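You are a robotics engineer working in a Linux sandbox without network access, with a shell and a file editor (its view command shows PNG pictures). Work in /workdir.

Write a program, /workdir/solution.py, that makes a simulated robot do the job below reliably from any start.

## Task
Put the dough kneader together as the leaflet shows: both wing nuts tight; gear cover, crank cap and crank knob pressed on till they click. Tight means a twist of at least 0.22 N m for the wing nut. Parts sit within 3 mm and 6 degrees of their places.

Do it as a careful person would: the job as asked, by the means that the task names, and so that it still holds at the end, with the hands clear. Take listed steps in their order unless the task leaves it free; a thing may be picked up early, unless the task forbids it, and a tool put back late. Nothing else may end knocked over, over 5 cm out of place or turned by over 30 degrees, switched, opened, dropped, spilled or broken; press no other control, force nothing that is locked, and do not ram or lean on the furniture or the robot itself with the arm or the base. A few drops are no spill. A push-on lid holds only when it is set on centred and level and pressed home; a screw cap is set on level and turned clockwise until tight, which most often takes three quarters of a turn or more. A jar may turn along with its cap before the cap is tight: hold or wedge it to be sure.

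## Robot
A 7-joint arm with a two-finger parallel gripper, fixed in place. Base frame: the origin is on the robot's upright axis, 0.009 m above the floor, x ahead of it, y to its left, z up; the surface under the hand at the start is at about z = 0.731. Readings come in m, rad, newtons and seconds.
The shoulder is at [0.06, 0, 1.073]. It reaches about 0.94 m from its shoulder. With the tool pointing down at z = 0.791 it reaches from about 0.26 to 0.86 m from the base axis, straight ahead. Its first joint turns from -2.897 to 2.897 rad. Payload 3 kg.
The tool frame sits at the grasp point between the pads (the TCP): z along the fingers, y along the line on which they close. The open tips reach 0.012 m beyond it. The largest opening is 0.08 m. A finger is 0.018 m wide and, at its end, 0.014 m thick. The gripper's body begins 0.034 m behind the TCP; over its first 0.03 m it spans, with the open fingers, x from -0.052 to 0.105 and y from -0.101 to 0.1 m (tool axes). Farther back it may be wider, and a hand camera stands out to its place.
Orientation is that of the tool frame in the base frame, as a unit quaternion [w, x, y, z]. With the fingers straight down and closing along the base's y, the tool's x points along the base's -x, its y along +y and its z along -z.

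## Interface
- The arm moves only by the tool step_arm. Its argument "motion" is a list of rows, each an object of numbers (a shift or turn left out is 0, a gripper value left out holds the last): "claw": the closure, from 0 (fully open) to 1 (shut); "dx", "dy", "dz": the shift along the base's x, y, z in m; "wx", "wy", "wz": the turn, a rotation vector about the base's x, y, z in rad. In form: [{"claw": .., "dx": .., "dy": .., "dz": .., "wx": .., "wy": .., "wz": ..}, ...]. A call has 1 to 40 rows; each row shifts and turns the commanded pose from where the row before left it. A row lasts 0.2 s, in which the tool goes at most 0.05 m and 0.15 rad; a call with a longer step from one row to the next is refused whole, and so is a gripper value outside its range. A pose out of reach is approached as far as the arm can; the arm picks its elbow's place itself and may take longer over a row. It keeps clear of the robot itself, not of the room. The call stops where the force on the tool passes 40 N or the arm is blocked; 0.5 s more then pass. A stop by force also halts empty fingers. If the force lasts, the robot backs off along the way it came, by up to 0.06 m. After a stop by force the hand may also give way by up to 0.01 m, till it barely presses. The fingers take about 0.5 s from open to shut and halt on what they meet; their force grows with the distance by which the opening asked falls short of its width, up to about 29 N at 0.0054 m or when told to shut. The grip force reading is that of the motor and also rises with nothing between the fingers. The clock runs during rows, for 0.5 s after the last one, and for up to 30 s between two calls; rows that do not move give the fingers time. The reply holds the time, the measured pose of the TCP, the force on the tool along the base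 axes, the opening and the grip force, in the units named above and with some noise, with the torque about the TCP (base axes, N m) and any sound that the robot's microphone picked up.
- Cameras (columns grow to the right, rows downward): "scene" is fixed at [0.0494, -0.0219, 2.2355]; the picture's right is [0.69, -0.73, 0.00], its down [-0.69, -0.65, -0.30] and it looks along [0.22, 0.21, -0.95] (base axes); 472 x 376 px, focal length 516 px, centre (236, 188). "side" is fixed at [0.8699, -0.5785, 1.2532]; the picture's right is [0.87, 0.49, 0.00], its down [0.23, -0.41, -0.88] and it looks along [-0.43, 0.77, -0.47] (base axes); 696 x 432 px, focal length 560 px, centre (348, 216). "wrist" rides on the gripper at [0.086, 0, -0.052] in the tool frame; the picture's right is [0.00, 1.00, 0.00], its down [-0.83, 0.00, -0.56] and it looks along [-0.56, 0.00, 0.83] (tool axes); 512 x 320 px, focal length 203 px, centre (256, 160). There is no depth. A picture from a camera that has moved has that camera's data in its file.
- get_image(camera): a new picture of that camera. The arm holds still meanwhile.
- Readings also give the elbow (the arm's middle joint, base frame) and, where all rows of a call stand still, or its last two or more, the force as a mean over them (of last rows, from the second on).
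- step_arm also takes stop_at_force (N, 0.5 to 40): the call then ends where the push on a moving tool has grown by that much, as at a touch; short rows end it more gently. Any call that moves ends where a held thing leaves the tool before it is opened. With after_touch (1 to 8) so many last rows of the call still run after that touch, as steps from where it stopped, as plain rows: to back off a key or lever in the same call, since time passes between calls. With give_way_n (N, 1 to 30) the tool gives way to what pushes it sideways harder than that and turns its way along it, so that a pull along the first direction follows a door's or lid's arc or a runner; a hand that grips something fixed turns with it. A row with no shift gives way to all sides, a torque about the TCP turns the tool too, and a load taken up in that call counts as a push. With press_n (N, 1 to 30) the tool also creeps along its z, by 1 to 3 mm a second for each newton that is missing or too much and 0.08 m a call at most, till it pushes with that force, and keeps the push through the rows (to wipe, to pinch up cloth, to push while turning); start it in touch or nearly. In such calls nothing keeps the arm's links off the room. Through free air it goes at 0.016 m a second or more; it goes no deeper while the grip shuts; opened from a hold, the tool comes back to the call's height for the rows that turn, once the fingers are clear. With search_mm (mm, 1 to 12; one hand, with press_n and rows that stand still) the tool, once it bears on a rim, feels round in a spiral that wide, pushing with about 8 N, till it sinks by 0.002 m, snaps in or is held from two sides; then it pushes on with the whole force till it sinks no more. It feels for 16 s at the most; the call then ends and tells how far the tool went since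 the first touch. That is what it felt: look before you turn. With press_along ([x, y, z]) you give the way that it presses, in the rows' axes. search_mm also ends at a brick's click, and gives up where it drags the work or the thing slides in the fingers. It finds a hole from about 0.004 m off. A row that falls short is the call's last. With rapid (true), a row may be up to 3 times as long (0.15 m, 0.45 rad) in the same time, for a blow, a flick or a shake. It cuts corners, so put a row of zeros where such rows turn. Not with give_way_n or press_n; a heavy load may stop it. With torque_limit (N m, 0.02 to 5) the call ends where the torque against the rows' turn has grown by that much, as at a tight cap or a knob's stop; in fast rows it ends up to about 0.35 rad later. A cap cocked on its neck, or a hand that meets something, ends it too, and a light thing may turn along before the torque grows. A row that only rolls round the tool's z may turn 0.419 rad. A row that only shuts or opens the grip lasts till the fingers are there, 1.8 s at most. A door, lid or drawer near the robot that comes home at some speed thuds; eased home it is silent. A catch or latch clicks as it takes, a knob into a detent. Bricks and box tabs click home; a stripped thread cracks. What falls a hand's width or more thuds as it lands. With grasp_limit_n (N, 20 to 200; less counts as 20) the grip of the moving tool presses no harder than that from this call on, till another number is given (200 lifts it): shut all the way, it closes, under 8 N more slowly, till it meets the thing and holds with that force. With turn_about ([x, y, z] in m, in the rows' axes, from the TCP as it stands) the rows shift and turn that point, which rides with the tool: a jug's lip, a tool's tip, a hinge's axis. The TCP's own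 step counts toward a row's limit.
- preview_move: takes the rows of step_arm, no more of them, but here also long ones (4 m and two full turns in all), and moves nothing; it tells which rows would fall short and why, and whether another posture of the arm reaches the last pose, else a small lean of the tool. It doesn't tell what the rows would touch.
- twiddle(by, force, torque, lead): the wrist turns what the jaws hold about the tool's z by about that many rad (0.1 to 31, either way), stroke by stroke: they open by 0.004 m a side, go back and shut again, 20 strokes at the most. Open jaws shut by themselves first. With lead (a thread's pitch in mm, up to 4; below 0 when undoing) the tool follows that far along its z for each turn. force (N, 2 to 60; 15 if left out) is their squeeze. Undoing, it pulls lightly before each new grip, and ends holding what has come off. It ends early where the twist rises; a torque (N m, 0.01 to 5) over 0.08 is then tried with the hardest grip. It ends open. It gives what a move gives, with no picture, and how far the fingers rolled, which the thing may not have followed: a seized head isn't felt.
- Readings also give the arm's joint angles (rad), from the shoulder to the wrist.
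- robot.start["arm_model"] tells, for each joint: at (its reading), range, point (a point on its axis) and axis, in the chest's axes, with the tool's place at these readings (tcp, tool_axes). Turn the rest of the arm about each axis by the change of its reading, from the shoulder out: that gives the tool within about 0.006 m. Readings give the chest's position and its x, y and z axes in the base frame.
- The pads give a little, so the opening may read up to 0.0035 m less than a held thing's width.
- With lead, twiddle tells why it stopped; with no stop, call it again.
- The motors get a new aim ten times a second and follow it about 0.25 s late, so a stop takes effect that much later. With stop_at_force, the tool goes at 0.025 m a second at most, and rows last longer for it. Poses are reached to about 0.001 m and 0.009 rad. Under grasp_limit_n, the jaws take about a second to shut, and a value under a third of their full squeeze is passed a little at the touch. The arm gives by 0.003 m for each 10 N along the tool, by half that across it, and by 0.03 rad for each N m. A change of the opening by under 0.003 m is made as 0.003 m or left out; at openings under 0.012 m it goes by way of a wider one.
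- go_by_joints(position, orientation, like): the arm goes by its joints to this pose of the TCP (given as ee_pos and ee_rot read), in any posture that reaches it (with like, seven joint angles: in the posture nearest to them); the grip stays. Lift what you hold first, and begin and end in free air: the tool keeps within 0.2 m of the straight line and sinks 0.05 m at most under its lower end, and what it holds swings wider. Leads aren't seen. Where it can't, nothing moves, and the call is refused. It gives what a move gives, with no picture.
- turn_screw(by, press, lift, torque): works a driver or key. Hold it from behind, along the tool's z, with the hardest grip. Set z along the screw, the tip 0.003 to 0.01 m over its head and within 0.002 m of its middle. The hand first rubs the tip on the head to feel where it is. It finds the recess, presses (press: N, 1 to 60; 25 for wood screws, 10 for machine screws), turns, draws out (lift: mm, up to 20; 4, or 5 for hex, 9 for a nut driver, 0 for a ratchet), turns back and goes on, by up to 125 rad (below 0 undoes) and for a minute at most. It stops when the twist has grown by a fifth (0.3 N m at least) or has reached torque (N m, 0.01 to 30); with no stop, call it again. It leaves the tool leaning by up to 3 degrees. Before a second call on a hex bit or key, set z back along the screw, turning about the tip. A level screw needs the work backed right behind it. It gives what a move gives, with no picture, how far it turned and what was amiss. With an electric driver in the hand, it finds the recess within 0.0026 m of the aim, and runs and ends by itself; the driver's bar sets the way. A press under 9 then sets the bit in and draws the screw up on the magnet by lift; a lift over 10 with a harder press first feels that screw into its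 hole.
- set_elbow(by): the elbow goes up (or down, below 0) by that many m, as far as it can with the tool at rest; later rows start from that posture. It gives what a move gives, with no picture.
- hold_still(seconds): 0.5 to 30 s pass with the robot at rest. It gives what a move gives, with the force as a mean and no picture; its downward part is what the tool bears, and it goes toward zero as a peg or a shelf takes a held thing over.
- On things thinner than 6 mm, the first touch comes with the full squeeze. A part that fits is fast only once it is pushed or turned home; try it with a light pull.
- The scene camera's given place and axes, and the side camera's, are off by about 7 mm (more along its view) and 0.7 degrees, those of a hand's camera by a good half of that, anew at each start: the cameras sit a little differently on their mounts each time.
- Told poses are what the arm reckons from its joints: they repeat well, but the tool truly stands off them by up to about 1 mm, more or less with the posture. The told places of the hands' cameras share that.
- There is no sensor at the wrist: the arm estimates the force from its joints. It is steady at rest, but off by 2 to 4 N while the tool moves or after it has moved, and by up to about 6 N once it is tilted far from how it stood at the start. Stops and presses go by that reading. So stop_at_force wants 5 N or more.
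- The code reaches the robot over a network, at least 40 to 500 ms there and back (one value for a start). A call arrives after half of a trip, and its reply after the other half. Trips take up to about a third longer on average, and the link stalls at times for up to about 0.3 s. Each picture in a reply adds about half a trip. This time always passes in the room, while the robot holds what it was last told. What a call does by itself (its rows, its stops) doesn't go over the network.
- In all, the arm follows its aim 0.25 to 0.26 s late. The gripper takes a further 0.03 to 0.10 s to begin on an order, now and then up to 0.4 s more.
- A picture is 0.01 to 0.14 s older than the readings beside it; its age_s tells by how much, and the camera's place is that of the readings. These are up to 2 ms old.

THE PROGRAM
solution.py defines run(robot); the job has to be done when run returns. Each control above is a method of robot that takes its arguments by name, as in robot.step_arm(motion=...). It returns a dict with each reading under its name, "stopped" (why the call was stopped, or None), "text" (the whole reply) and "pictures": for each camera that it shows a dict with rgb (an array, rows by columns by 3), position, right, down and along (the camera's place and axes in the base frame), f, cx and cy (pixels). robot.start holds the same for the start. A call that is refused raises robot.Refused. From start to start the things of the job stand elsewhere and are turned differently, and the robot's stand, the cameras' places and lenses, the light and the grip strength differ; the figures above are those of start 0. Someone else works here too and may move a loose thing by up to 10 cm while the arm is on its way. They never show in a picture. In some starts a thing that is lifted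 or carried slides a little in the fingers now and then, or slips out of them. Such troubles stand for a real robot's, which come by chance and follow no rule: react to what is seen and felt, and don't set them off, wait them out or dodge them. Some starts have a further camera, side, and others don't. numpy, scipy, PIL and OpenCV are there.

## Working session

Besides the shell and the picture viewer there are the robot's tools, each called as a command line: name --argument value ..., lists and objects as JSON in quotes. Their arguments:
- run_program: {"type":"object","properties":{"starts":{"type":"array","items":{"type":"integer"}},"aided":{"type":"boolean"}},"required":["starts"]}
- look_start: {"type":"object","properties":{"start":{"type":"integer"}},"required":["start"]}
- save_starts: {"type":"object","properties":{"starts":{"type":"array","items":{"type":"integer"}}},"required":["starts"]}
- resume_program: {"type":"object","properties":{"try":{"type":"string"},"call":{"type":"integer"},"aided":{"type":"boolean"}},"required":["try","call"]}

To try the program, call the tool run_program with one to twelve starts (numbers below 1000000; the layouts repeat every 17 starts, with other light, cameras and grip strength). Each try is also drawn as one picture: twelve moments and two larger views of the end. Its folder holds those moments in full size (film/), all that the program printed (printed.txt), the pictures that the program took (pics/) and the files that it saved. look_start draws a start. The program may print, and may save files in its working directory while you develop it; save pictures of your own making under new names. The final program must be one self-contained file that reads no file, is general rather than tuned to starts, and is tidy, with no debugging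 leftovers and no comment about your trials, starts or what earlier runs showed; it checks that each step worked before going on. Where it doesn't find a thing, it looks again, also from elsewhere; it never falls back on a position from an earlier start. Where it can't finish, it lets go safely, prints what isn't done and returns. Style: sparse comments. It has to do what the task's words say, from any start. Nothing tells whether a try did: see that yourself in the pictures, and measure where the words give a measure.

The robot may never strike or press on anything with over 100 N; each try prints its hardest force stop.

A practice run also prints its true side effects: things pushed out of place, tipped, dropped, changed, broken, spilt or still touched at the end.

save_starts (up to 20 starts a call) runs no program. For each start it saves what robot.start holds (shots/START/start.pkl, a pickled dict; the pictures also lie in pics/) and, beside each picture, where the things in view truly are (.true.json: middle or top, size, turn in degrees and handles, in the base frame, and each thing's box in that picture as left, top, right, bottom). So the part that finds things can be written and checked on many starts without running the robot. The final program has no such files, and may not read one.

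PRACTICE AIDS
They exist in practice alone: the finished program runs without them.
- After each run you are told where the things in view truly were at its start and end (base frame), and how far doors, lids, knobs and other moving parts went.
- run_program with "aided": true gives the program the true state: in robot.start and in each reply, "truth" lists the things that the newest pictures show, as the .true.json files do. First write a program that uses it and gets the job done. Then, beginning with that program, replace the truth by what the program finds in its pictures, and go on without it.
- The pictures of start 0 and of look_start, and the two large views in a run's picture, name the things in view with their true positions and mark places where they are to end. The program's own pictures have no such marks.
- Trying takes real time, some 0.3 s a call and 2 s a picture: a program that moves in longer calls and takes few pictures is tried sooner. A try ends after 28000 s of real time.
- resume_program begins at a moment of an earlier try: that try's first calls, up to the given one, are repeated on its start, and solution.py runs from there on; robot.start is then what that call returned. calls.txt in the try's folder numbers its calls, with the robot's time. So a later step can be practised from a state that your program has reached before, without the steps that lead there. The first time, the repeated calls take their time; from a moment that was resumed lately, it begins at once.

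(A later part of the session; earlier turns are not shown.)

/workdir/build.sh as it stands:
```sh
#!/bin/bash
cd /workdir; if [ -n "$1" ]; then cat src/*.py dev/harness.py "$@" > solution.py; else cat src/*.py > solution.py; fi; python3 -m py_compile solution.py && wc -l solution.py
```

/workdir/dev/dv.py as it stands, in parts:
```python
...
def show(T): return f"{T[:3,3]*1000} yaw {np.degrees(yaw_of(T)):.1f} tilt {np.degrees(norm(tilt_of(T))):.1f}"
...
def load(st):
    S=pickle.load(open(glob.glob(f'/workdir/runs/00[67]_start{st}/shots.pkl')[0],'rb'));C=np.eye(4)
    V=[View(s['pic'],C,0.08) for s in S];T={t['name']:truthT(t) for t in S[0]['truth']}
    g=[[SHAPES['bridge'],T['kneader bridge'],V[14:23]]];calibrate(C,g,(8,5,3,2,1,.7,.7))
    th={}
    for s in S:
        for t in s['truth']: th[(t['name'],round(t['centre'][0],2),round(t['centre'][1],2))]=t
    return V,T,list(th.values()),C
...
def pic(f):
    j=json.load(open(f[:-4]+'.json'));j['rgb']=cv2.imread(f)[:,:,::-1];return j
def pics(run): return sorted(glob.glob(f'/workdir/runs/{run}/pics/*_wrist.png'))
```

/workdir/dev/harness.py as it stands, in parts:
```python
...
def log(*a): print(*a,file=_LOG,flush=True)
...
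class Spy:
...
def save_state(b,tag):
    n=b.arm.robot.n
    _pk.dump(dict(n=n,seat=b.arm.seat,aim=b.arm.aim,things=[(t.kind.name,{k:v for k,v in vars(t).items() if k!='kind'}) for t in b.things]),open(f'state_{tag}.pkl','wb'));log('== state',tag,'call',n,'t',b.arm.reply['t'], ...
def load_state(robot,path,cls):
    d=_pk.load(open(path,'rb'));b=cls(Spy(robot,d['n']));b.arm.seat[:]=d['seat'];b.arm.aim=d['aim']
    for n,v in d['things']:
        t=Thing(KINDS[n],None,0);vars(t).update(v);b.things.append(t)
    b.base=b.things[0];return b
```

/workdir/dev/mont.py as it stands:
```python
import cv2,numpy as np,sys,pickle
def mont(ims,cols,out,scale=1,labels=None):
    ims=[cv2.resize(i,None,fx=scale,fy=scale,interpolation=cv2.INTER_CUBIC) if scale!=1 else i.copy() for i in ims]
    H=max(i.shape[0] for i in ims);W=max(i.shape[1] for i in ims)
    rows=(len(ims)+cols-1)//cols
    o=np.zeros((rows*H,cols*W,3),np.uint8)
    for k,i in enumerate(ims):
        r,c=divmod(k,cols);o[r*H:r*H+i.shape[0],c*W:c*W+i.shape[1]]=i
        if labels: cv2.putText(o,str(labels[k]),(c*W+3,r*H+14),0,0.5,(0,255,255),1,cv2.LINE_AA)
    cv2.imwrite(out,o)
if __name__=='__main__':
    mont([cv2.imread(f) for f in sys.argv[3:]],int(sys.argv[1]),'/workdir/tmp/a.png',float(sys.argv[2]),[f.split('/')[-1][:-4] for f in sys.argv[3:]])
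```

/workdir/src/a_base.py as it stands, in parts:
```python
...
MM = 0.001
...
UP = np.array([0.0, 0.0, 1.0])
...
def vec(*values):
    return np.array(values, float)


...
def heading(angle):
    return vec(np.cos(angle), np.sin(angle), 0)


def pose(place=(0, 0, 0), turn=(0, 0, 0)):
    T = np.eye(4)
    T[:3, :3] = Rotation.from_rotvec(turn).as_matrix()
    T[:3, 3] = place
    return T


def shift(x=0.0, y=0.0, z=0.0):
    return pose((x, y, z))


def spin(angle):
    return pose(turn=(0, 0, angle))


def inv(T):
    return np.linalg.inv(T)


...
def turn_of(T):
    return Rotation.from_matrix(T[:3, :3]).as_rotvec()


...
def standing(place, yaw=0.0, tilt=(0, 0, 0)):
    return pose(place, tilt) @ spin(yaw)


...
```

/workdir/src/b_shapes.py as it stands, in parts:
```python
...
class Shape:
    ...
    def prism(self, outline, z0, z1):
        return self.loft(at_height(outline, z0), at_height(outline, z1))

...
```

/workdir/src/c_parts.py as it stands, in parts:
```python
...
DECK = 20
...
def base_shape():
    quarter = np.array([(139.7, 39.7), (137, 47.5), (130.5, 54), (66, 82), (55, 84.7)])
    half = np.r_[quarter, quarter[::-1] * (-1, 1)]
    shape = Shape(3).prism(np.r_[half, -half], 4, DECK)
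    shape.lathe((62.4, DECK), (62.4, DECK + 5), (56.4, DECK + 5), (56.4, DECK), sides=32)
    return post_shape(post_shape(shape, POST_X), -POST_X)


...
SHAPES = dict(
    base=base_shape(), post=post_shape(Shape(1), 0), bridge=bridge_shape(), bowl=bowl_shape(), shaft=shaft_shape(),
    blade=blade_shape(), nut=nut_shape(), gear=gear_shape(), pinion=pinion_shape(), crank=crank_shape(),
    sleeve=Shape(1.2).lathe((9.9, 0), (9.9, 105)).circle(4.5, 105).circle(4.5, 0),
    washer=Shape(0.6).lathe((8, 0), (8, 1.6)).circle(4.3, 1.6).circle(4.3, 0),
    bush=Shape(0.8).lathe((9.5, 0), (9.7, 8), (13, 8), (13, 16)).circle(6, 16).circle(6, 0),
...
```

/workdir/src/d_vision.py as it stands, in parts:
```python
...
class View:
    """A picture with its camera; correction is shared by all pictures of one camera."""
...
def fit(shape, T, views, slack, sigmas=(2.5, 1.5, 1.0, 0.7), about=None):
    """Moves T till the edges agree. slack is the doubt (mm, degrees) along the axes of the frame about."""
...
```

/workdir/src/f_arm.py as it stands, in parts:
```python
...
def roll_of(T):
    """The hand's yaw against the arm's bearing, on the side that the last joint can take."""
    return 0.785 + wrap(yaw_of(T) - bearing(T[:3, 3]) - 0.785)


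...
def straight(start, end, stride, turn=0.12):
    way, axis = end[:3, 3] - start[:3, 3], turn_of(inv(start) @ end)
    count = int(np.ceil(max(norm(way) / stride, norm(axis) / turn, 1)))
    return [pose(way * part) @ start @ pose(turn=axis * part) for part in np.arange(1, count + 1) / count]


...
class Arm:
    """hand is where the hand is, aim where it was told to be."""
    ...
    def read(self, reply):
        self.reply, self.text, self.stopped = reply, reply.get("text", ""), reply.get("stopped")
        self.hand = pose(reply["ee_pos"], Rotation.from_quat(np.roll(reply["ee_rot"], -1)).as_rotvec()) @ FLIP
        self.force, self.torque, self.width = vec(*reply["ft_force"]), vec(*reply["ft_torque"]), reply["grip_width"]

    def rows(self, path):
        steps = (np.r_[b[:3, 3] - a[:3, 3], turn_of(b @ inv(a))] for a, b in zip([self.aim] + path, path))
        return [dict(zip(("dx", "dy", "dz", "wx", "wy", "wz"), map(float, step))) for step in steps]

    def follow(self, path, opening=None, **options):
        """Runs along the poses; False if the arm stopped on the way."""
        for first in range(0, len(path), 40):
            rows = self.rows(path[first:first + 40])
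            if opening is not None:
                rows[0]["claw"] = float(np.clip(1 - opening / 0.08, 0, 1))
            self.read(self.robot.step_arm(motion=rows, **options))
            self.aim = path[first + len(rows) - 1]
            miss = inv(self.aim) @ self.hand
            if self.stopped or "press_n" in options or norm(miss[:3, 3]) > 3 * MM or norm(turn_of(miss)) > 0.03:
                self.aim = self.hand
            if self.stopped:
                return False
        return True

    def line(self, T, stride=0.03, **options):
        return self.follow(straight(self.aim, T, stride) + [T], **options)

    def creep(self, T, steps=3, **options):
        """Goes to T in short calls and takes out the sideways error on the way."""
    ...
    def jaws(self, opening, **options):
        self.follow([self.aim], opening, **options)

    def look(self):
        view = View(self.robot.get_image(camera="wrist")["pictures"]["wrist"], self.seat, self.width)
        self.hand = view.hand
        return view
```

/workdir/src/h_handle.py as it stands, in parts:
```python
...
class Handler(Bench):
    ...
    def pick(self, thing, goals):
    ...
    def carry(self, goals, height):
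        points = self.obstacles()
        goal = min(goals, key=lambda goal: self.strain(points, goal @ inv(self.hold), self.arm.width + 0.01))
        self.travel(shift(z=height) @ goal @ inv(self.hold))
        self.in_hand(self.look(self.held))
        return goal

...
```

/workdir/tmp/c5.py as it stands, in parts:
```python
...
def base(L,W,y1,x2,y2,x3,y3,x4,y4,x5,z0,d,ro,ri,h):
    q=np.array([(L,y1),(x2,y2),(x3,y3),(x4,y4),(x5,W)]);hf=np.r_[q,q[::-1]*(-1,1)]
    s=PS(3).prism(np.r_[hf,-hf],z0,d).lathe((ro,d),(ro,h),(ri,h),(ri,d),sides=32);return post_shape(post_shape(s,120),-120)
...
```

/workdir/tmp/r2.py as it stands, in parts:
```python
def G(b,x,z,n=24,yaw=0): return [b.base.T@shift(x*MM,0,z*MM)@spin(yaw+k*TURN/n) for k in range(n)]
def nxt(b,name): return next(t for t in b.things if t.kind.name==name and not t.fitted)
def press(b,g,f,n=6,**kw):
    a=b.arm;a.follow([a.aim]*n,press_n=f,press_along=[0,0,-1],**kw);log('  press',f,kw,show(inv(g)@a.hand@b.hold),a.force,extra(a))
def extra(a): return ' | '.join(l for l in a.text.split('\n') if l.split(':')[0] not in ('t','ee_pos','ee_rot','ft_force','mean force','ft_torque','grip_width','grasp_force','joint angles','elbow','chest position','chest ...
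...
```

```bash
cd /workdir && R=$(ls -d runs/011*); cut -c1-260 $R/log.txt
```

```text
base [ 0.37 -0.24 -1.46] yaw -0.1 tilt [-0.  0.] 0.819643368787423
closeup bowl [ 1.   -0.99 -1.2 ] yaw 0.0 tilt [-1.5 -0.3] | [-411.05   61.55    8.79] yaw 59.7 tilt [ 0.1 -0. ] 0.73
 closed 0.003 [-1.6 -1.5  2.7] [  0.05  66.74 -96.66] yaw -90.2 tilt [-9.6  0.1]
   in hand [ 1.76 -0.6  -0.52] yaw -0.0 tilt [ 0. -0.] 0.64 0.003
   in hand [ 1.88 -0.62 -0.92] yaw -0.0 tilt [-0.6  0.3] 0.63 0.0027
  crept [-0.01  0.18  5.81] yaw 0.0 tilt [ 0.1 -0.2] [ 0.   0.5 -0.9]
  lower True [-0.41 -0.43  2.5 ] yaw 0.1 tilt [0.  0.2] [-0.7 -0.3 -0.2] None
  press 8 {} [-0.62 -0.17  2.48] yaw 0.1 tilt [0.1 0.3] [-3.6 -1.   5.5] 
 truth [([0.507, 0.172, 0.812], [0.767, 0.857], 132.0, 0)]
 placed [1.36 0.58 0.83] yaw 0.0 tilt [0. 0.] 0.76
== state bowl1 call 67 t 105.1 cpu 1
closeup shaft [ 0.88 -0.42 -0.55] yaw 0.6 tilt [-0. -0.] | [-209.84  -20.71    8.37] yaw 59.9 tilt [-0.3  0.1] 0.76
 closed 0.01 [-0.2  0.9 -0.1] [   0.21   -1.45 -117.74] yaw -90.3 tilt [-0.3 -0.2]
   in hand [-0.51  0.96 -0.01] yaw -0.1 tilt [ 0.2 -0.1] 0.76 0.01
   in hand [-1.22 -0.45  0.45] yaw -0.3 tilt [ 0.1 -0.5] 0.71 0.01
  crept [-0.78  1.   20.35] yaw 0.1 tilt [0.1 0.3] [-2.9 -0.1 12.5]
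  lower False [-0.91  1.19 20.55] yaw 0.1 tilt [0.1 0.3] [0.1 1.1 0.5] stopped in row 6: the force on the tool changed by as much as was asked; the commanded pose now lies on the row's line, as far along as the tool got
  press 8 {'search_mm': 4} [1.62 2.44 2.17] yaw 0.0 tilt [-0.7  0.7] [-1.8  0.   1.8] the tool went since the first touch: [0.0047, -0.0012, -0.0181] | stopped in row 6: it sank and bears again, or is held from two sides; the commanded pose is now the measured
  lower True [1.58 2.5  3.87] yaw 0.1 tilt [-0.6  0.7] [-1.3  0.4 -0.4] None
  press 8 {} [1.67 3.11 2.27] yaw 0.1 tilt [-0.7  0.7] [-2.7 -0.4  5.6] 
 truth [([0.506, 0.171, 0.842], [0.777, 0.907], -119.0, 0)]
 placed [ 1.36 -0.12  1.68] yaw 1.0 tilt [-0. -0.] 0.69
== state shaft2 call 94 t 157.9 cpu 1
closeup blade [-0.14 -0.63 -1.01] yaw -0.1 tilt [ 0.  -0.2] | [-344.88 -108.13    8.74] yaw 159.3 tilt [-0.3  0. ] 0.79
 closed 0.0208 [-0.1 -0.8 -0.1] [ -0.15  -0.09 -49.71] yaw 44.7 tilt [ 0.1 -0. ]
   in hand [ 0.35  0.2  -0.12] yaw 0.1 tilt [0.2 0.4] 0.71 0.0208
   in hand [0.24 0.09 0.01] yaw 0.1 tilt [0.3 0.5] 0.75 0.0208
  crept [ -0.26  -0.1  107.67] yaw 0.2 tilt [-0.1  0.2] [0.  1.5 1.5]
  lower True [ -0.12  -0.07 100.27] yaw 0.2 tilt [-0.1  0.2] [-0.8  0.9  0.7] None
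  lower True [-0.19  0.37 46.47] yaw 0.0 tilt [-0.1  0.3] [-0.4  0.5  0.8] None
 truth [([0.497, 0.166, 0.806], [0.781, 0.831], -120.0, 0)]
 placed [-0.56 -0.46  0.75] yaw 0.4 tilt [ 0. -0.] 0.73
== state blade3 call 119 t 201.9 cpu 2
closeup sleeve [ 0.32 -0.93 -0.81] yaw 0.0 tilt [-0.2  0.1] | [-215.34  109.24    7.97] yaw 71.1 tilt [-0.2  0.2] 0.89
 closed 0.02 [-1.7  0.5  1.2] [  0.38  -0.1  -97.95] yaw -60.2 tilt [ 0.1 -0.1]
   in hand [-0.32  0.42  0.33] yaw -0.0 tilt [-0.1 -0.4] 0.92 0.02
   in hand [-0.39  0.28  0.36] yaw 0.0 tilt [-0.1 -0.5] 0.87 0.02
  crept [  1.37  -0.38 123.94] yaw 0.0 tilt [-0.2 -0.2] [-0.4  0.4  0.3]
  lower True [  0.48  -0.23 117.94] yaw 0.0 tilt [-0.2 -0.2] [-2.1  0.1 -0.1] None
  lower True [ 1.05 -0.87  2.44] yaw -0.1 tilt [-0.3 -0.3] [ 1.5 -0.3  0.3] None
  press 8 {} [ 1.21 -0.77  0.14] yaw 0.0 tilt [-0.3 -0.1] [-2.2 -2.   6.1] 
 truth [([0.446, 0.276, 0.819], [0.767, 0.872], -53.0, 0), ([0.436, 0.379, 0.807], [0.755, 0.86], -57.0, 0)]
 placed [ 0.97 -0.34 -0.59] yaw 0.0 tilt [ 0. -0.] 0.82
== state sleeve4 call 145 t 249.8 cpu 2
closeup sleeve [ 0.32 -0.74 -0.48] yaw -0.0 tilt [-0.2  0.2] | [-212.63   44.15    8.26] yaw 48.8 tilt [-0.3  0.2] 0.88
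 closed 0.019 [-0.7  0.1  1.3] [ -0.48  -0.76 -95.76] yaw -60.1 tilt [-0.2  0.1]
   in hand [ 0.58  0.6  -0.05] yaw -0.0 tilt [0.1 0.1] 0.93 0.019
   in hand [ 0.18 -0.09  0.23] yaw 0.0 tilt [ 0.  -0.1] 0.97 0.019
  crept [ -0.4    0.21 122.43] yaw 0.1 tilt [ 0.2 -0.2] [0.1 0.1 0.8]
  lower True [  0.47  -0.1  116.83] yaw 0.1 tilt [ 0.2 -0.2] [-0.3 -0.4  1.1] None
  lower False [  0.94   0.55 109.23] yaw 0.1 tilt [ 0.4 -0.2] [-0.3  1.4  1.8] stopped in row 4: the force on the tool changed by as much as was asked; the commanded pose now lies on the row's line, as far along as the tool got
  press 8 {} [  1.07   0.74 109.23] yaw 0.1 tilt [ 0.4 -0.2] [0.  0.8 7. ] 
 truth [([0.446, 0.276, 0.819], [0.767, 0.872], -53.0, 0), ([0.567, 0.07, 0.819], [0.767, 0.872], -105.0, 0)]
 placed [ 0.02 -0.1  -0.18] yaw -0.0 tilt [ 0. -0.] 0.86
== state sleeve5 call 171 t 293.8 cpu 2
closeup bridge [-0.38 -0.58 -0.21] yaw -0.1 tilt [0.3 0.3] | [384.28  10.46  20.88] yaw 92.5 tilt [-0.1  0.2] 0.86
 closed 0.058 [-0.2  0.3  0.9] [-0.54  0.35 -8.02] yaw -0.1 tilt [-0.1 -0.3]
   in hand [ 0.3  -0.14  0.21] yaw 0.1 tilt [ 0.  -0.3] 0.94 0.058
   in hand [0.09 0.41 0.37] yaw 0.1 tilt [-0.2 -0.2] 0.88 0.058
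  crept [ 0.29 -0.26 19.67] yaw 0.1 tilt [-0.1  0.5] [-0.8  1.  -2. ]
  lower True [-0.42  0.37 12.97] yaw 0.1 tilt [-0.2  0.7] [ 0.6  1.3 -1. ] None
  lower True [0.19 0.44 4.16] yaw 0.1 tilt [-0.1 -0.2] [-0.9  1.7  0.7] None
  press 15 {} [-0.04  0.72  3.27] yaw -0.0 tilt [0.2 0. ] [-3.3  1.9 13.6] 
 truth [([0.506, 0.172, 0.888], [0.871, 0.905], -59.0, 1)]
 placed [0.55 0.78 2.27] yaw -0.2 tilt [-0.  0.] 0.67
== state bridge6 call 197 t 341.4 cpu 3
closeup washer [ 0.11 -1.    0.  ] yaw -0.0 tilt [-1.3  0.2] | [ 205.44 -128.05   16.92] yaw 56.5 tilt [ 0.6 -0.8] 0.86
 closed 0.0145 [-0.4  1.2  1.1] [-0.06  0.17 -7.84] yaw -30.1 tilt [ 0.1 -0.2]
   in hand [-0.06 -0.03 -0.28] yaw -0.0 tilt [-0.4 -1. ] 0.88 0.0145
   in hand [ 0.32  0.35 -0.53] yaw 0.0 tilt [0.2 0.2] 0.76 0.0145
  crept [-0.03 -0.47 11.65] yaw -0.1 tilt [-0.2  0. ] [-2.9  0.3  1.1]
  lower True [-0.12 -0.46  5.84] yaw -0.1 tilt [-0.1 -0. ] [-0.1  1.   5.9] None
 truth [([0.445, 0.276, 0.88], [0.88, 0.881], 37.0, 0), ([0.53, -0.115, 0.763], [0.763, 0.764], -57.0, 0)]
 placed [-0.03 -0.29  0.26] yaw 0.0 tilt [ 0. -0.] 0.65
== state washer7 call 221 t 384.8 cpu 3
closeup washer [-0.35 -1.09 -0.15] yaw 0.0 tilt [ 1.2 -0.2] | [ 260.53 -125.8    17.09] yaw 73.4 tilt [-0.2 -0.6] 0.86
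 closed 0.0143 [-0.4 -0.4  1.4] [-0.2  -0.19 -7.86] yaw -0.4 tilt [0.3 0.1]
   in hand [ 0.57  0.41 -0.46] yaw -0.0 tilt [-0.3 -0.4] 0.91 0.0143
   in hand [-0.33  0.26  0.29] yaw -0.0 tilt [-0.2  0.2] 0.64 0.014
  crept [-0.36 -0.33 11.23] yaw 0.3 tilt [-0.2  0.1] [-0.1  1.   0.6]
  lower True [-0.47  0.08  5.13] yaw 0.3 tilt [-0.2  0.1] [-0.9  0.4  0.2] None
 truth [([0.568, 0.07, 0.88], [0.88, 0.881], 56.0, 0)]
 placed [ 0.24 -0.    0.03] yaw -0.0 tilt [-0. -0.] 0.72
== state washer8 call 245 t 426.5 cpu 3
```

```bash
cd /workdir && R=runs/011_start4; python3 dev/mont.py 3 1 $(ls $R/pics/*wrist.png | tail -14 | sed -n '1p;3,6p;8p;10,13p') $(ls $R/pics/*wrist.png | sed -n '15,16p')
```

```text
(no output)
```

View /workdir/tmp/a.png

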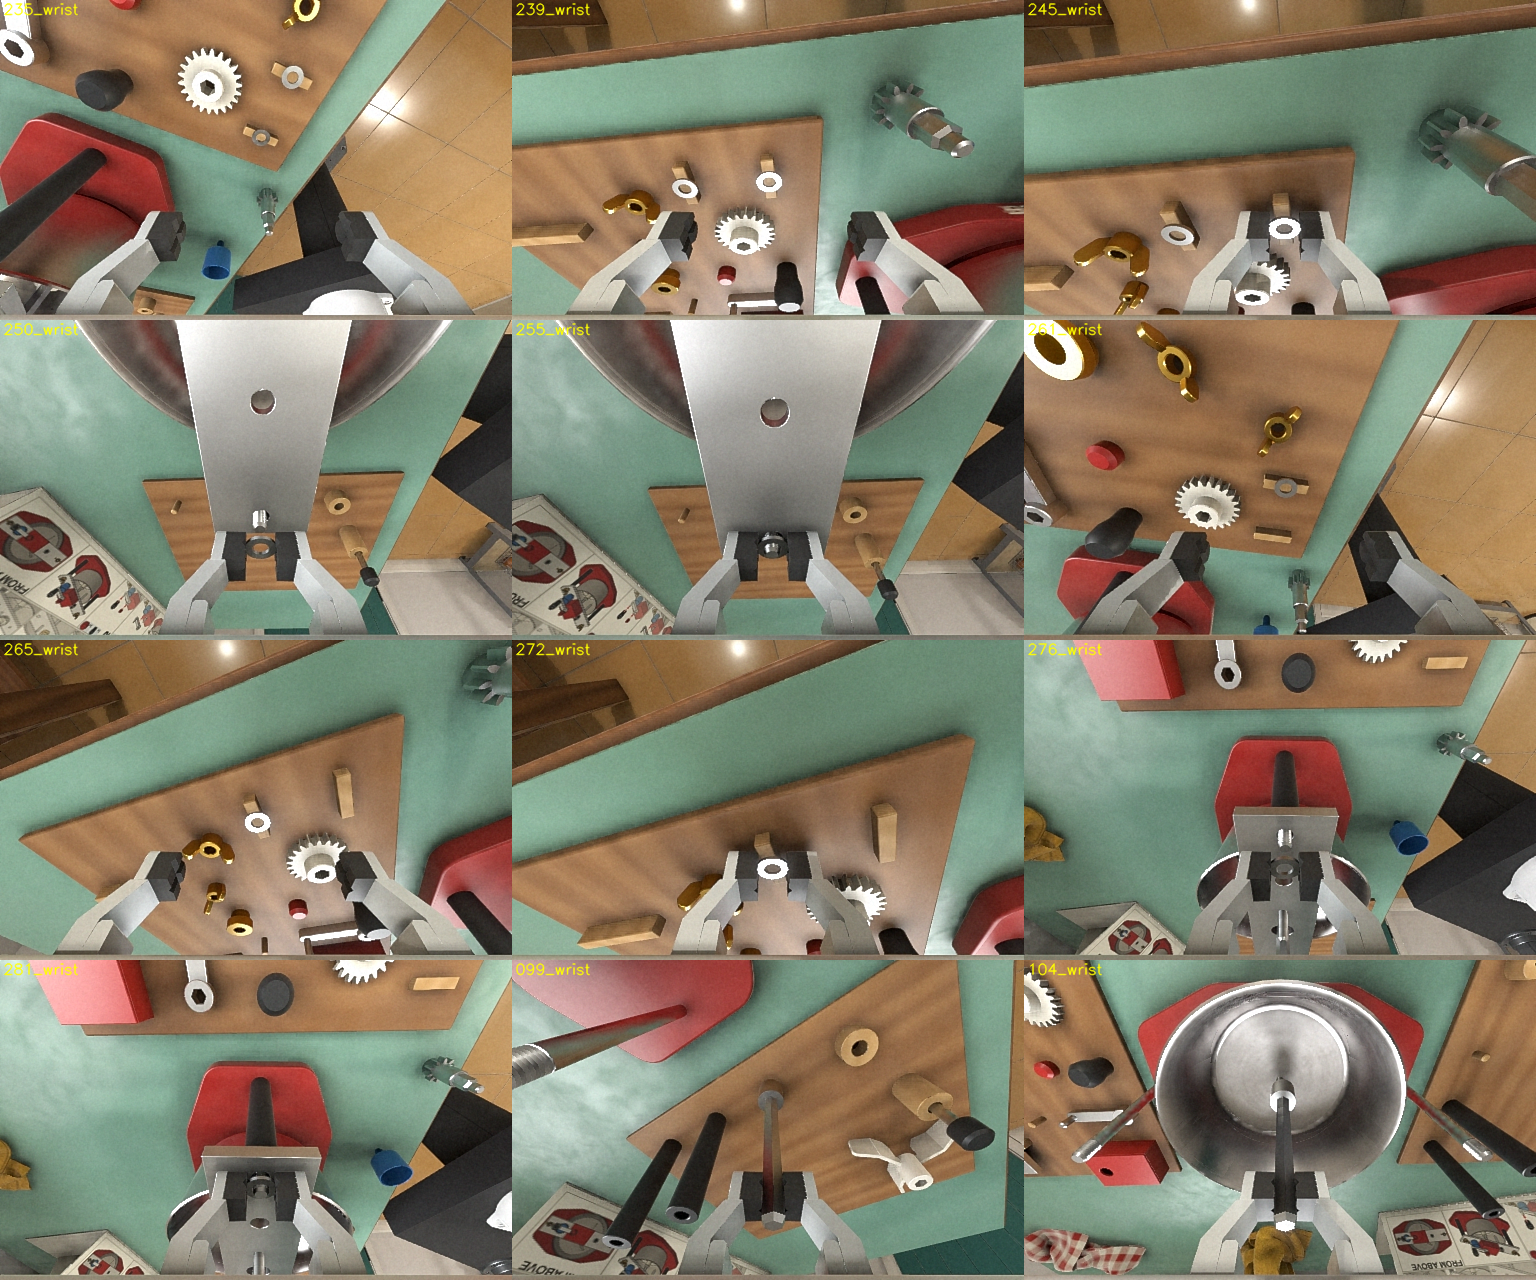

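```bash
cd /workdir && ls runs/011_start4/pics | tail -4; cat > tmp/e7.py <<'EOF'
import sys;sys.path.insert(0,'/workdir/dev')
from dv import *
d=pickle.load(open('runs/011_start4/state_bridge6.pkl','rb'));TH={n:v['T'] for n,v in d['things']}
for f in pics('011_start4')[-22:]:
    v=View(pic(f),d['seat'],.05);s=f[-13:-10]
    for n in ('bush','knob','gear','cap'):
        T,m=fit(SHAPES[n],TH[n],[v],(5,5,0,0,0,0),(5,3,2,1,.7));s+=f' {n} {(T-TH[n])[:2,3]*1000} {m:.2f}' if m>.5 else ''
    print(s)
EOF
python3 tmp/e7.py
```

```text
281_wrist.json
281_wrist.png
284_wrist.json
284_wrist.png
204 bush [-0.35 -0.52] 0.79 knob [ 0.66 -0.92] 0.84 gear [-0.19 -0.59] 0.62 cap [-0.35 -0.99] 0.83
206 bush [-0.41 -0.72] 0.75 cap [ 0.72 -0.65] 0.61
208 bush [ 0.59 -0.3 ] 0.85 gear [ 0.26 -0.23] 0.72
211 bush [ 0.06 -0.26] 0.78 knob [ 0.5  -2.85] 0.96 gear [ 0.32 -0.6 ] 0.61 cap [ 0.24 -0.73] 0.84
217 bush [-0.12  0.21] 0.73 cap [-0.35 -1.26] 0.89
222
229
232
235 knob [ 0.14 -2.13] 0.80 gear [ 0.04 -1.26] 0.69 cap [-0.   -1.56] 0.86
237 bush [-0.24 -1.12] 0.74 knob [-0.15 -0.9 ] 0.87 gear [ 0.22 -0.79] 0.64 cap [-0.26 -0.76] 0.84
239 knob [-2.65 -3.21] 0.92 gear [-0.84 -1.57] 0.62 cap [-1.57 -2.16] 0.83
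245 gear [-1.07 -1.86] 0.53
250
255
259
261 bush [-0.6  -1.74] 0.88 knob [-0.24 -3.71] 0.79 gear [-0.14 -1.78] 0.62 cap [-0.61 -2.35] 0.84
263 bush [ 0.49 -1.73] 0.76 gear [ 0.64 -1.22] 0.80 cap [ 0.07 -1.09] 0.90
265 bush [-0.4  -1.48] 0.86 cap [-2.01 -2.16] 0.87
272 cap [-2.51 -1.81] 0.71
276 knob [ 0.32 -3.44] 0.76 gear [ 0.61 -0.91] 0.60
281 knob [ 0.25 -3.6 ] 0.77 gear [ 0.53 -1.04] 0.64
284 knob [ 0.33 -3.31] 0.78 gear [ 0.42 -0.89] 0.62
```

```bash
cd /workdir && tail -1 runs/011_start4/calls.txt; python3 - <<'EOF'
s=open('/workdir/src/c_parts.py').read()
s=s.replace("prism(np.r_[half, -half], 4, DECK)","prism(np.r_[half, -half], 4, DECK - 0.7)").replace("(62.4, DECK + 5), (56.4, DECK + 5)","(62.4, 24.3), (56.4, 24.3)")
open('/workdir/src/c_parts.py','w').write(s)
EOF
cat > tmp/r4.py <<'EOF'
def run(robot):
    b=load_state(robot,'/workdir/runs/011_start4/state_washer8.pkl',Handler);a=b.arm
    b.base.T=shift(z=.001)@b.base.T
    t=nxt(b,'nut');goals=G(b,120,134.6);b.pick(t,goals);b.hold[1,3]=0
    goals=[g for g in goals if 2.2<roll_of(g@inv(b.hold))<2.5]
    g=b.carry(goals,.02);a.creep(shift(z=.01)@g@inv(b.hold));press(b,g,5);a.look()
    def turn(ang,step,**kw):
        n=int(np.ceil(abs(ang)/step));a.follow([a.aim@spin(ang*k/n) for k in list(range(1,n+1))+[n]],**kw)
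        log('  turn',ang,kw,show(inv(g)@a.hand@b.hold),a.force,a.torque,a.width,extra(a))
    for k in range(3): turn(-np.pi/3,.2,press_n=5)
    a.look();save_state(b,'nutA')
    for k in range(3):
        a.jaws(.05);turn(np.pi,.41);a.look();a.jaws(0);turn(-np.pi,.3,press_n=4,torque_limit=.4)
    save_state(b,'nutB')
    a.read(a.robot.twiddle(by=6.28,lead=1.25,force=15,torque=.3));log('twiddle',show(inv(g)@a.hand@b.hold),a.reply['t'],a.width,extra(a));a.look()
    log([x for x in a.robot.get_image(camera='wrist')['truth'] if x['name'] in('wing nut','kneader base')])
EOF
./build.sh tmp/r2.py tmp/r4.py
```

```text
245 426.8 s get_image
1038 solution.py
```

resume_program --try "011_start4" --call 245 --aided true

```text
start 4: the program ran to its end; ended at 501 s after 43 calls; force stops 3, the hardest at 116 N; side effects: none; picture: runs/012_start4/film.png
truly, at the start (base frame, m): kneader base middle [0.506, 0.173, 0.818], turned -59.0 degrees; kneader bowl middle [0.349, 0.558, 0.8], turned -122.0 degrees; drive shaft middle [0.382, 0.343, 0.82], turned -57.0 degrees; dough blade middle [0.227, 0.413, 0.78], turned -141.0 degrees; pillar sleeve middle [0.491, 0.414, 0.807], turned -57.0 degrees; pillar sleeve middle [0.436, 0.379, 0.807], turned -57.0 degrees; kneader bridge middle [0.71, -0.153, 0.781], turned 33.0 degrees; post washer middle [0.5, -0.069, 0.763], turned -57.0 degrees; post washer middle [0.53, -0.115, 0.763], turned -57.0 degrees; brass bush middle [0.664, -0.099, 0.763], turned -57.0 degrees; large gear middle [0.559, -0.06, 0.764], turned 55.0 degrees; steel pinion middle [0.428, -0.032, 0.775], turned -106.0 degrees; kneader crank middle [0.665, 0.008, 0.768], turned -57.0 degrees; breaker rod middle [0.254, 0.338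, 0.795], turned -57.0 degrees; water dripper middle [0.38, 0.075, 0.769], turned 105.0 degrees; wing nut middle [0.623, -0.13, 0.764], turned -19.0 degrees
truly, at the end (base frame, m): kneader base middle [0.536, 0.142, 0.818], turned -53.0 degrees; kneader bowl middle [0.537, 0.143, 0.812], turned 133.0 degrees; drive shaft middle [0.537, 0.143, 0.842], turned -130.0 degrees; dough blade middle [0.527, 0.139, 0.806], turned -130.0 degrees; pillar sleeve middle [0.463, 0.237, 0.819], turned -53.0 degrees; pillar sleeve middle [0.608, 0.046, 0.819], turned 113.0 degrees; kneader bridge middle [0.591, 0.274, 0.761], turned -51.0 degrees; post washer middle [0.512, -0.08, 0.763], turned -58.0 degrees; post washer middle [0.541, -0.126, 0.763], turned -58.0 degrees; brass bush middle [0.672, -0.099, 0.763], turned -67.0 degrees; large gear middle [0.571, -0.072, 0.764], turned 54.0 degrees; steel pinion middle [0.428, -0.032, 0.775], turned -106.0 degrees; kneader crank middle [0.678, -0.006, 0.768], turned -58.0 degrees; breaker rod middle [0.253, 0.342, 0.795], turned -55.0 degrees; water dripper middle [0.38, 0.075, 0.769], turned 105.0 degrees; wing nut middle [0.636, -0.096, 0.764], turned -6.0 degrees
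```

```bash
cd /workdir && R=$(ls -d runs/012*); cut -c1-460 $R/log.txt;  python3 dev/mont.py 3 1 $(ls $R/pics/*wrist.png | tail -10 | head -9)
```

```text
closeup nut [ 0.76  5.05 -0.34] yaw -18.7 tilt [-1.1  0.4] | [ 295.67 -114.62    7.49] yaw 134.7 tilt [-0.3  0. ] 0.62
 closed 0.007 [0.1 0.1 1.8] [ -0.46   0.58 -23.75] yaw -0.0 tilt [-0.3 -0. ]
   in hand [ 0.46 -0.35  0.55] yaw -3.0 tilt [ 0.2 -1.8] 0.70 0.007
   in hand [ 0.1  -1.11 -1.83] yaw 2.9 tilt [-2.4 -0.5] 0.31 0.007
  press 5 {} [-0.26 -0.64  3.43] yaw 0.0 tilt [-0.1 -0.2] [-1.   1.   1.3] stops so far: 3, the hardest at 116 N
  turn -1.0471975511965976 {'press_n': 5} [ 0.03 -0.31 -3.46] yaw -59.9 tilt [0.1 0.1] [-1.8  1.   0.7] [-0.17 -0.08 -0.12] 0.007 stops so far: 3, the hardest at 116 N
  turn -1.0471975511965976 {'press_n': 5} [  0.78   0.04 -12.26] yaw -120.1 tilt [ 0.  -0.1] [-1.4 -0.2 -0.2] [-0.03 -0.07 -0.04] 0.007 stops so far: 3, the hardest at 116 N
  turn -1.0471975511965976 {'press_n': 5} [  1.1   -0.5  -19.66] yaw -179.9 tilt [ 0.2 -0.6] [-1.2  2.6  0. ] [-0.3   0.03 -0.02] 0.007 stops so far: 3, the hardest at 116 N
== state nutA call 270 t 471.3 cpu 1
  turn 3.141592653589793 {} [ -0.13   0.06 -19.77] yaw -0.0 tilt [-0.5 -0.8] [-0.6  0.4 -0.3] [-0.03  0.24  0.  ] 0.0505 stops so far: 3, the hardest at 116 N
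  turn -3.141592653589793 {'press_n': 4, 'torque_limit': 0.4} [  1.05  -0.94 -28.86] yaw 180.0 tilt [ 0.1 -0.4] [-0.3  0.5  0.4] [-0.12  0.09 -0.07] 0.0 stops so far: 3, the hardest at 116 N
  turn 3.141592653589793 {} [  0.07   0.15 -29.87] yaw 0.5 tilt [-0.8 -0.4] [-0.6  0.6 -0.6] [-0.04  0.09 -0.1 ] 0.0505 stops so far: 3, the hardest at 116 N
  turn -3.141592653589793 {'press_n': 4, 'torque_limit': 0.4} [  1.95  -1.46 -31.86] yaw -119.9 tilt [-1.  -0.7] [-1.5  2.   0.4] [-0.3  -0.1  -0.01] 0.0 stops so far: 3, the hardest at 116 N | stopped in row 9: the torque grew by the amount asked; the commanded pose is now the measured one
  turn 3.141592653589793 {} [  0.56  -1.76 -31.64] yaw 60.2 tilt [-1.7 -1.5] [-0.6  1.8  0.8] [-0.24 -0.16  0.07] 0.0505 stops so far: 3, the hardest at 116 N
  turn -3.141592653589793 {'press_n': 4, 'torque_limit': 0.4} [  0.19   0.57 -32.76] yaw -116.7 tilt [-1.5 -0.4] [-3.2 -1.1  6.6] [ 0.   -0.12  0.18] 0.0 stops so far: 3, the hardest at 116 N | stopped in row 12: the torque grew by the amount asked; the commanded pose is now the measured one
== state nutB call 285 t 497.5 cpu 1
twiddle [ -0.33   0.83 -31.96] yaw -116.5 tilt [-1.5 -0.5] 499.8 0.0 stops so far: 3, the hardest at 116 N | fingers rolled: 0.0 | strokes: 0 | stopped: the jaws are shut, and hold nothing
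[{'name': 'kneader base', 'centre': [0.536, 0.142, 0.818], 'size': [0.28, 0.17, 0.143], 'yaw': -53.0, 'tilt': 0, 'foot_top_z': [0.747, 0.889]}, {'name': 'wing nut', 'centre': [0.636, -0.096, 0.764], 'size': [0.036, 0.016, 0.018], 'yaw': -6.0, 'tilt': 0, 'foot_top_z': [0.755, 0.773]}]
```

View /workdir/tmp/a.png

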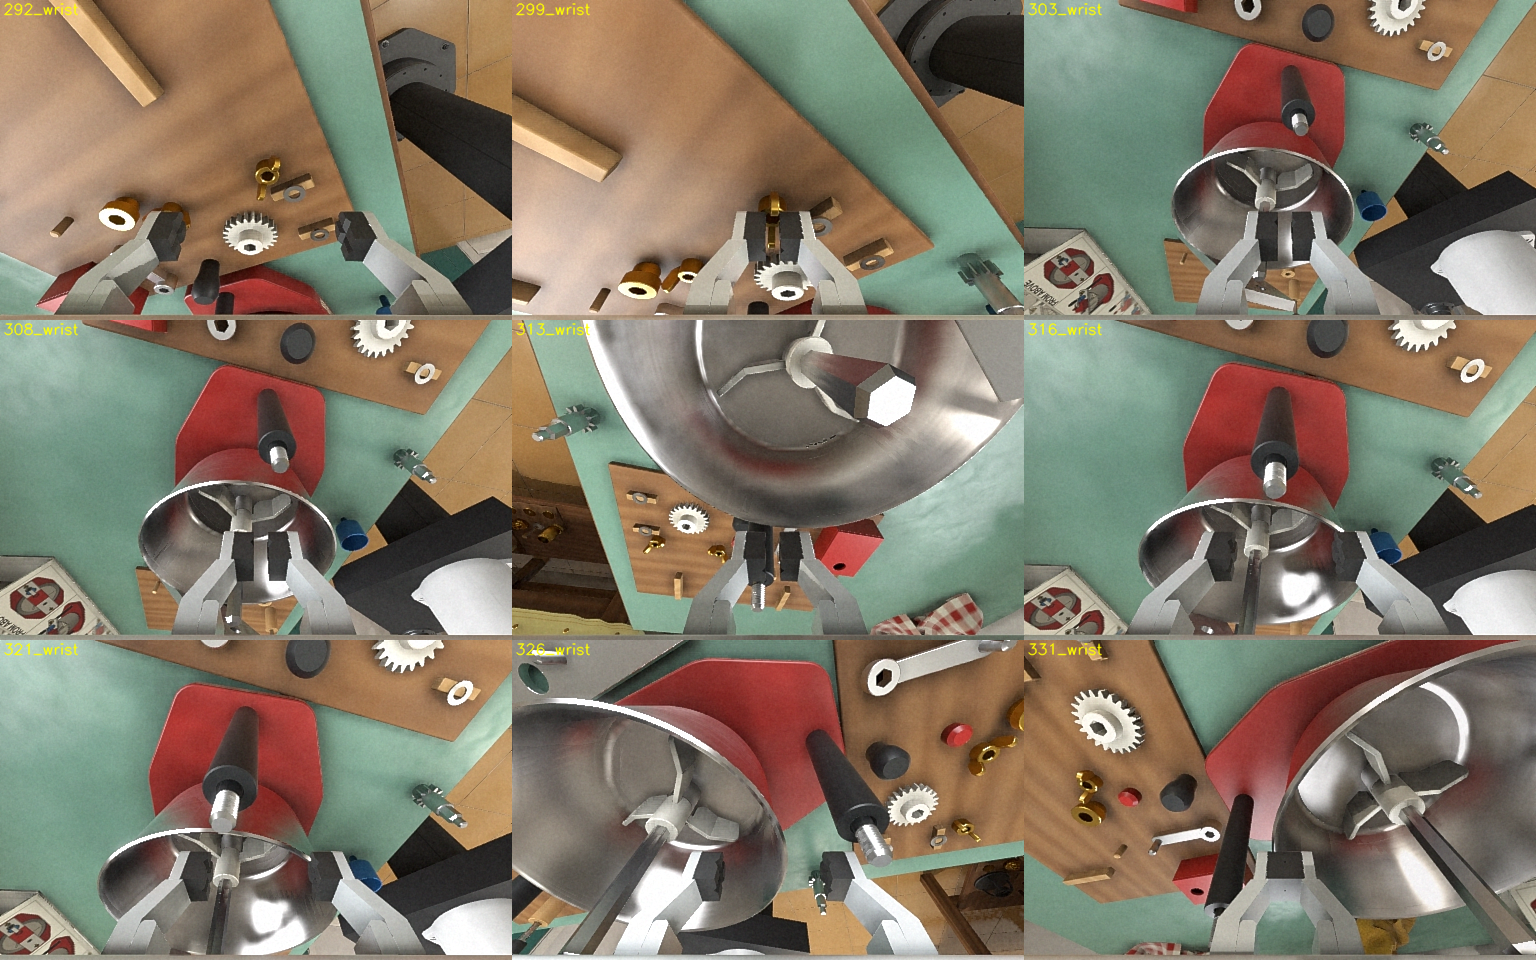

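```bash
cd /workdir && head -16 runs/012_start4/texts.txt | grep -E "^ t|stops|^#"; paste <(sed -n '30,245p' runs/011_start4/calls.txt) <(sed -n '30,245p' runs/012_start4/calls.txt) | awk '{d=$2-$6; if ((d-p)^2>0.03) print; p=d}' | head -20
```

```text
# 246 step_arm {'motion': 23, 'rapid': True} 
 t: 433.8
stops so far: 2, the hardest at 116 N
# 247 get_image {'camera': 'wrist'} 
166 288.0 s step_arm	166 292.0 s step_arm
172 299.0 s step_arm	172 302.4 s step_arm
179 313.0 s step_arm	179 315.3 s step_arm
182 318.3 s step_arm	182 320.4 s step_arm
191 334.3 s step_arm	191 335.5 s step_arm
195 339.7 s step_arm	195 341.4 s step_arm
219 383.1 s step_arm	219 384.2 s step_arm
228 401.0 s step_arm	228 402.4 s step_arm
```

```bash
cd /workdir && cat > tmp/r5.py <<'EOF'
def run(robot):
    a=Arm(Spy(robot));rng=np.random.default_rng(0);H=standing(vec(.55,.15,.93),.8);a.line(H)
    def alt(T,n,A,W,rep=1,end=.15): return [pose(vec(1,1,.7)*A*s*(-1)**k*MM)@T@pose(turn=vec(1,.6,.6)*W*MM*s*(-1)**k) for k,s in enumerate(np.linspace(1,end,n)) for _ in range(rep)]
    def spi(T,n,A,W,d): return [pose(heading(k*d)*A*s*MM)@T@pose(turn=heading(k*d)*W*MM*s) for k,s in enumerate(np.linspace(1,.1,n))]
    V=dict(none=lambda T:[],wait=lambda T:[T]*8,a8=lambda T:alt(T,8,1.6,12),a8s=lambda T:alt(T,8,.9,0),a6x2=lambda T:alt(T,6,1.,7,2),s12=lambda T:spi(T,12,1.5,10,1.57),s16=lambda T:spi(T,16,1.3,8,2.1))
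    for n,f in V.items():
        E=[]
        for k in range(12):
            T=pose(rng.normal(0,.01,3))@H@spin(rng.normal(0,.1));U=pose(rng.normal(0,.001,3)+UP*.01)@T
            a.follow(straight(a.aim,U,.03)+[U,U]+straight(U,T,.005)+f(T)+[T]);E.append(np.r_[a.hand[:3,3]-T[:3,3],turn_of(a.hand@inv(T))]*1000)
        log(n,np.mean(E,0),np.std(E,0))
    T=a.aim
    for ax in (0,1):
        P=[]
        for k in list(range(1,9))+list(range(7,-5,-1)):
            a.follow([pose(np.eye(3)[ax]*k*.00025)@T]);P.append((a.hand-T)[ax,3]*1000)
        log(np.array(P));a.follow([T])
EOF
./build.sh tmp/r5.py
```

```text
1012 solution.py
```

run_program --starts '[4]' --aided true

```text
start 4: the program ran to its end; ended at 380 s after 127 calls; force stops 0; side effects: none; picture: runs/013_start4/film.png
truly, at the start (base frame, m): kneader base middle [0.506, 0.173, 0.818], turned -59.0 degrees; kneader bowl middle [0.349, 0.558, 0.8], turned -122.0 degrees; drive shaft middle [0.382, 0.343, 0.82], turned -57.0 degrees; dough blade middle [0.227, 0.413, 0.78], turned -141.0 degrees; pillar sleeve middle [0.491, 0.414, 0.807], turned -57.0 degrees; pillar sleeve middle [0.436, 0.379, 0.807], turned -57.0 degrees; kneader bridge middle [0.71, -0.153, 0.781], turned 33.0 degrees; post washer middle [0.5, -0.069, 0.763], turned -57.0 degrees; post washer middle [0.53, -0.115, 0.763], turned -57.0 degrees; brass bush middle [0.664, -0.099, 0.763], turned -57.0 degrees; large gear middle [0.559, -0.06, 0.764], turned 55.0 degrees; steel pinion middle [0.428, -0.032, 0.775], turned -106.0 degrees; kneader crank middle [0.665, 0.008, 0.768], turned -57.0 degrees; breaker rod middle [0.254, 0.338, 0.795], turned -57.0 degrees; water dripper middle [0.38, 0.075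, 0.769], turned 105.0 degrees; wing nut middle [0.623, -0.13, 0.764], turned -19.0 degrees
truly, at the end (base frame, m): kneader base middle [0.506, 0.173, 0.818], turned -59.0 degrees; kneader bowl middle [0.349, 0.558, 0.8], turned -122.0 degrees; drive shaft middle [0.382, 0.343, 0.82], turned -57.0 degrees; dough blade middle [0.227, 0.413, 0.78], turned -141.0 degrees; pillar sleeve middle [0.491, 0.414, 0.807], turned -57.0 degrees; pillar sleeve middle [0.436, 0.379, 0.807], turned -57.0 degrees; kneader bridge middle [0.71, -0.153, 0.781], turned 33.0 degrees; post washer middle [0.53, -0.115, 0.763], turned -57.0 degrees; brass bush middle [0.664, -0.099, 0.763], turned -57.0 degrees; large gear middle [0.559, -0.06, 0.764], turned 55.0 degrees; steel pinion middle [0.428, -0.032, 0.775], turned -106.0 degrees; kneader crank middle [0.665, 0.008, 0.768], turned -57.0 degrees; breaker rod middle [0.254, 0.338, 0.795], turned -57.0 degrees; water dripper middle [0.38, 0.075, 0.769], turned 105.0 degrees; wing nut middle [0.623, -0.13, 0.764], turned -19.0 degrees; wing nut middle [0.563, -0.141, 0.764], turned 94.0 degrees
```

```bash
cd /workdir && cat runs/013*/log.txt
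```

```text
none [ 0.21  0.12 -0.39 -2.74  0.1   1.74] [0.31 0.31 0.36 0.83 1.34 1.5 ]
wait [ 0.12  0.46 -0.59 -2.57 -1.98 -0.6 ] [0.38 0.18 0.27 0.97 1.37 2.25]
a8 [-0.75  0.09 -1.22 -0.88 -0.07  1.68] [0.33 0.38 0.52 1.81 1.9  1.68]
a8s [-0.66 -0.57 -1.06 -0.06 -1.1  -3.11] [0.48 0.43 0.79 0.74 2.29 3.65]
a6x2 [-0.97 -0.7  -1.74 -0.3  -1.7  -4.33] [0.32 0.24 0.2  1.8  2.41 1.62]
s12 [-0.99 -1.12 -1.56 -1.65 -1.99 -5.66] [0.4  0.55 0.52 3.45 2.11 2.76]
s16 [ 1.13 -0.03 -0.24  6.29 -1.06  1.85] [0.81 0.32 0.24 1.91 1.8  2.21]
[ 2.59  2.59  3.49  3.39  3.39  3.39  3.39  4.49  4.49  3.39  3.49  3.49  3.49  2.59  2.99  2.99 -1.01 -1.11 -1.11 -1.11]
[ 0.21  0.21  1.41  1.31  1.31  2.31  2.31  2.31  2.31  2.31  2.31  1.11  1.21  1.21  0.11  0.11  0.11  0.11 -1.09 -0.99]
```

```bash
cd /workdir && python3 - <<'EOF'
s=open('src/f_arm.py').read()
a=s.index('    def rows(');b=s.index('    def follow(')
s=s[:a]+'''    def rows(self, path):
        """The rows for a path, in round numbers, and the pose at which they end."""
        rows, T = [], self.aim
        for goal in path:
            way, turn = np.round(goal[:3, 3] - T[:3, 3], 4), np.round(turn_of(goal @ inv(T)), 3)
            T = pose(T[:3, 3] + way, turn) @ pose(turn=turn_of(T))
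            rows.append(dict(zip(("dx", "dy", "dz", "wx", "wy", "wz"), map(float, np.r_[way, turn]))))
        return rows, T

'''+s[b:]
s=s.replace("rows = self.rows(path[first:first + 40])","rows, end = self.rows(path[first:first + 40])").replace("self.aim = path[first + len(rows) - 1]","self.aim = end")
open('src/f_arm.py','w').write(s)
EOF
cat >> tmp/r5.py <<'EOF'
    P=[]
    for k in range(12):
        a.follow([pose(np.eye(3)[1]*.0006)@T]*3);P.append(np.r_[(a.hand-T)[:3,3]*1000])
    log(np.array(P).T)
EOF
./build.sh tmp/r5.py
```

```text
1021 solution.py
```

run_program --starts '[4]' --aided true

```text
start 4: the program ran to its end; ended at 396 s after 139 calls; force stops 0; side effects: none; picture: runs/014_start4/film.png
truly, at the start (base frame, m): kneader base middle [0.506, 0.173, 0.818], turned -59.0 degrees; kneader bowl middle [0.349, 0.558, 0.8], turned -122.0 degrees; drive shaft middle [0.382, 0.343, 0.82], turned -57.0 degrees; dough blade middle [0.227, 0.413, 0.78], turned -141.0 degrees; pillar sleeve middle [0.491, 0.414, 0.807], turned -57.0 degrees; pillar sleeve middle [0.436, 0.379, 0.807], turned -57.0 degrees; kneader bridge middle [0.71, -0.153, 0.781], turned 33.0 degrees; post washer middle [0.5, -0.069, 0.763], turned -57.0 degrees; post washer middle [0.53, -0.115, 0.763], turned -57.0 degrees; brass bush middle [0.664, -0.099, 0.763], turned -57.0 degrees; large gear middle [0.559, -0.06, 0.764], turned 55.0 degrees; steel pinion middle [0.428, -0.032, 0.775], turned -106.0 degrees; kneader crank middle [0.665, 0.008, 0.768], turned -57.0 degrees; breaker rod middle [0.254, 0.338, 0.795], turned -57.0 degrees; water dripper middle [0.38, 0.075, 0.769], turned 105.0 degrees; wing nut middle [0.623, -0.13, 0.764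], turned -19.0 degrees
truly, at the end (base frame, m): kneader base middle [0.506, 0.173, 0.818], turned -59.0 degrees; kneader bowl middle [0.349, 0.558, 0.8], turned -122.0 degrees; drive shaft middle [0.382, 0.343, 0.82], turned -57.0 degrees; dough blade middle [0.227, 0.413, 0.78], turned -141.0 degrees; pillar sleeve middle [0.491, 0.414, 0.807], turned -57.0 degrees; pillar sleeve middle [0.436, 0.379, 0.807], turned -57.0 degrees; kneader bridge middle [0.71, -0.153, 0.781], turned 33.0 degrees; post washer middle [0.53, -0.115, 0.763], turned -57.0 degrees; brass bush middle [0.664, -0.099, 0.763], turned -57.0 degrees; large gear middle [0.559, -0.06, 0.764], turned 55.0 degrees; steel pinion middle [0.428, -0.032, 0.775], turned -106.0 degrees; kneader crank middle [0.665, 0.008, 0.768], turned -57.0 degrees; breaker rod middle [0.254, 0.338, 0.795], turned -57.0 degrees; water dripper middle [0.38, 0.075, 0.769], turned 105.0 degrees; wing nut middle [0.623, -0.13, 0.764], turned -19.0 degrees; wing nut middle [0.563, -0.141, 0.764], turned 94.0 degrees
```

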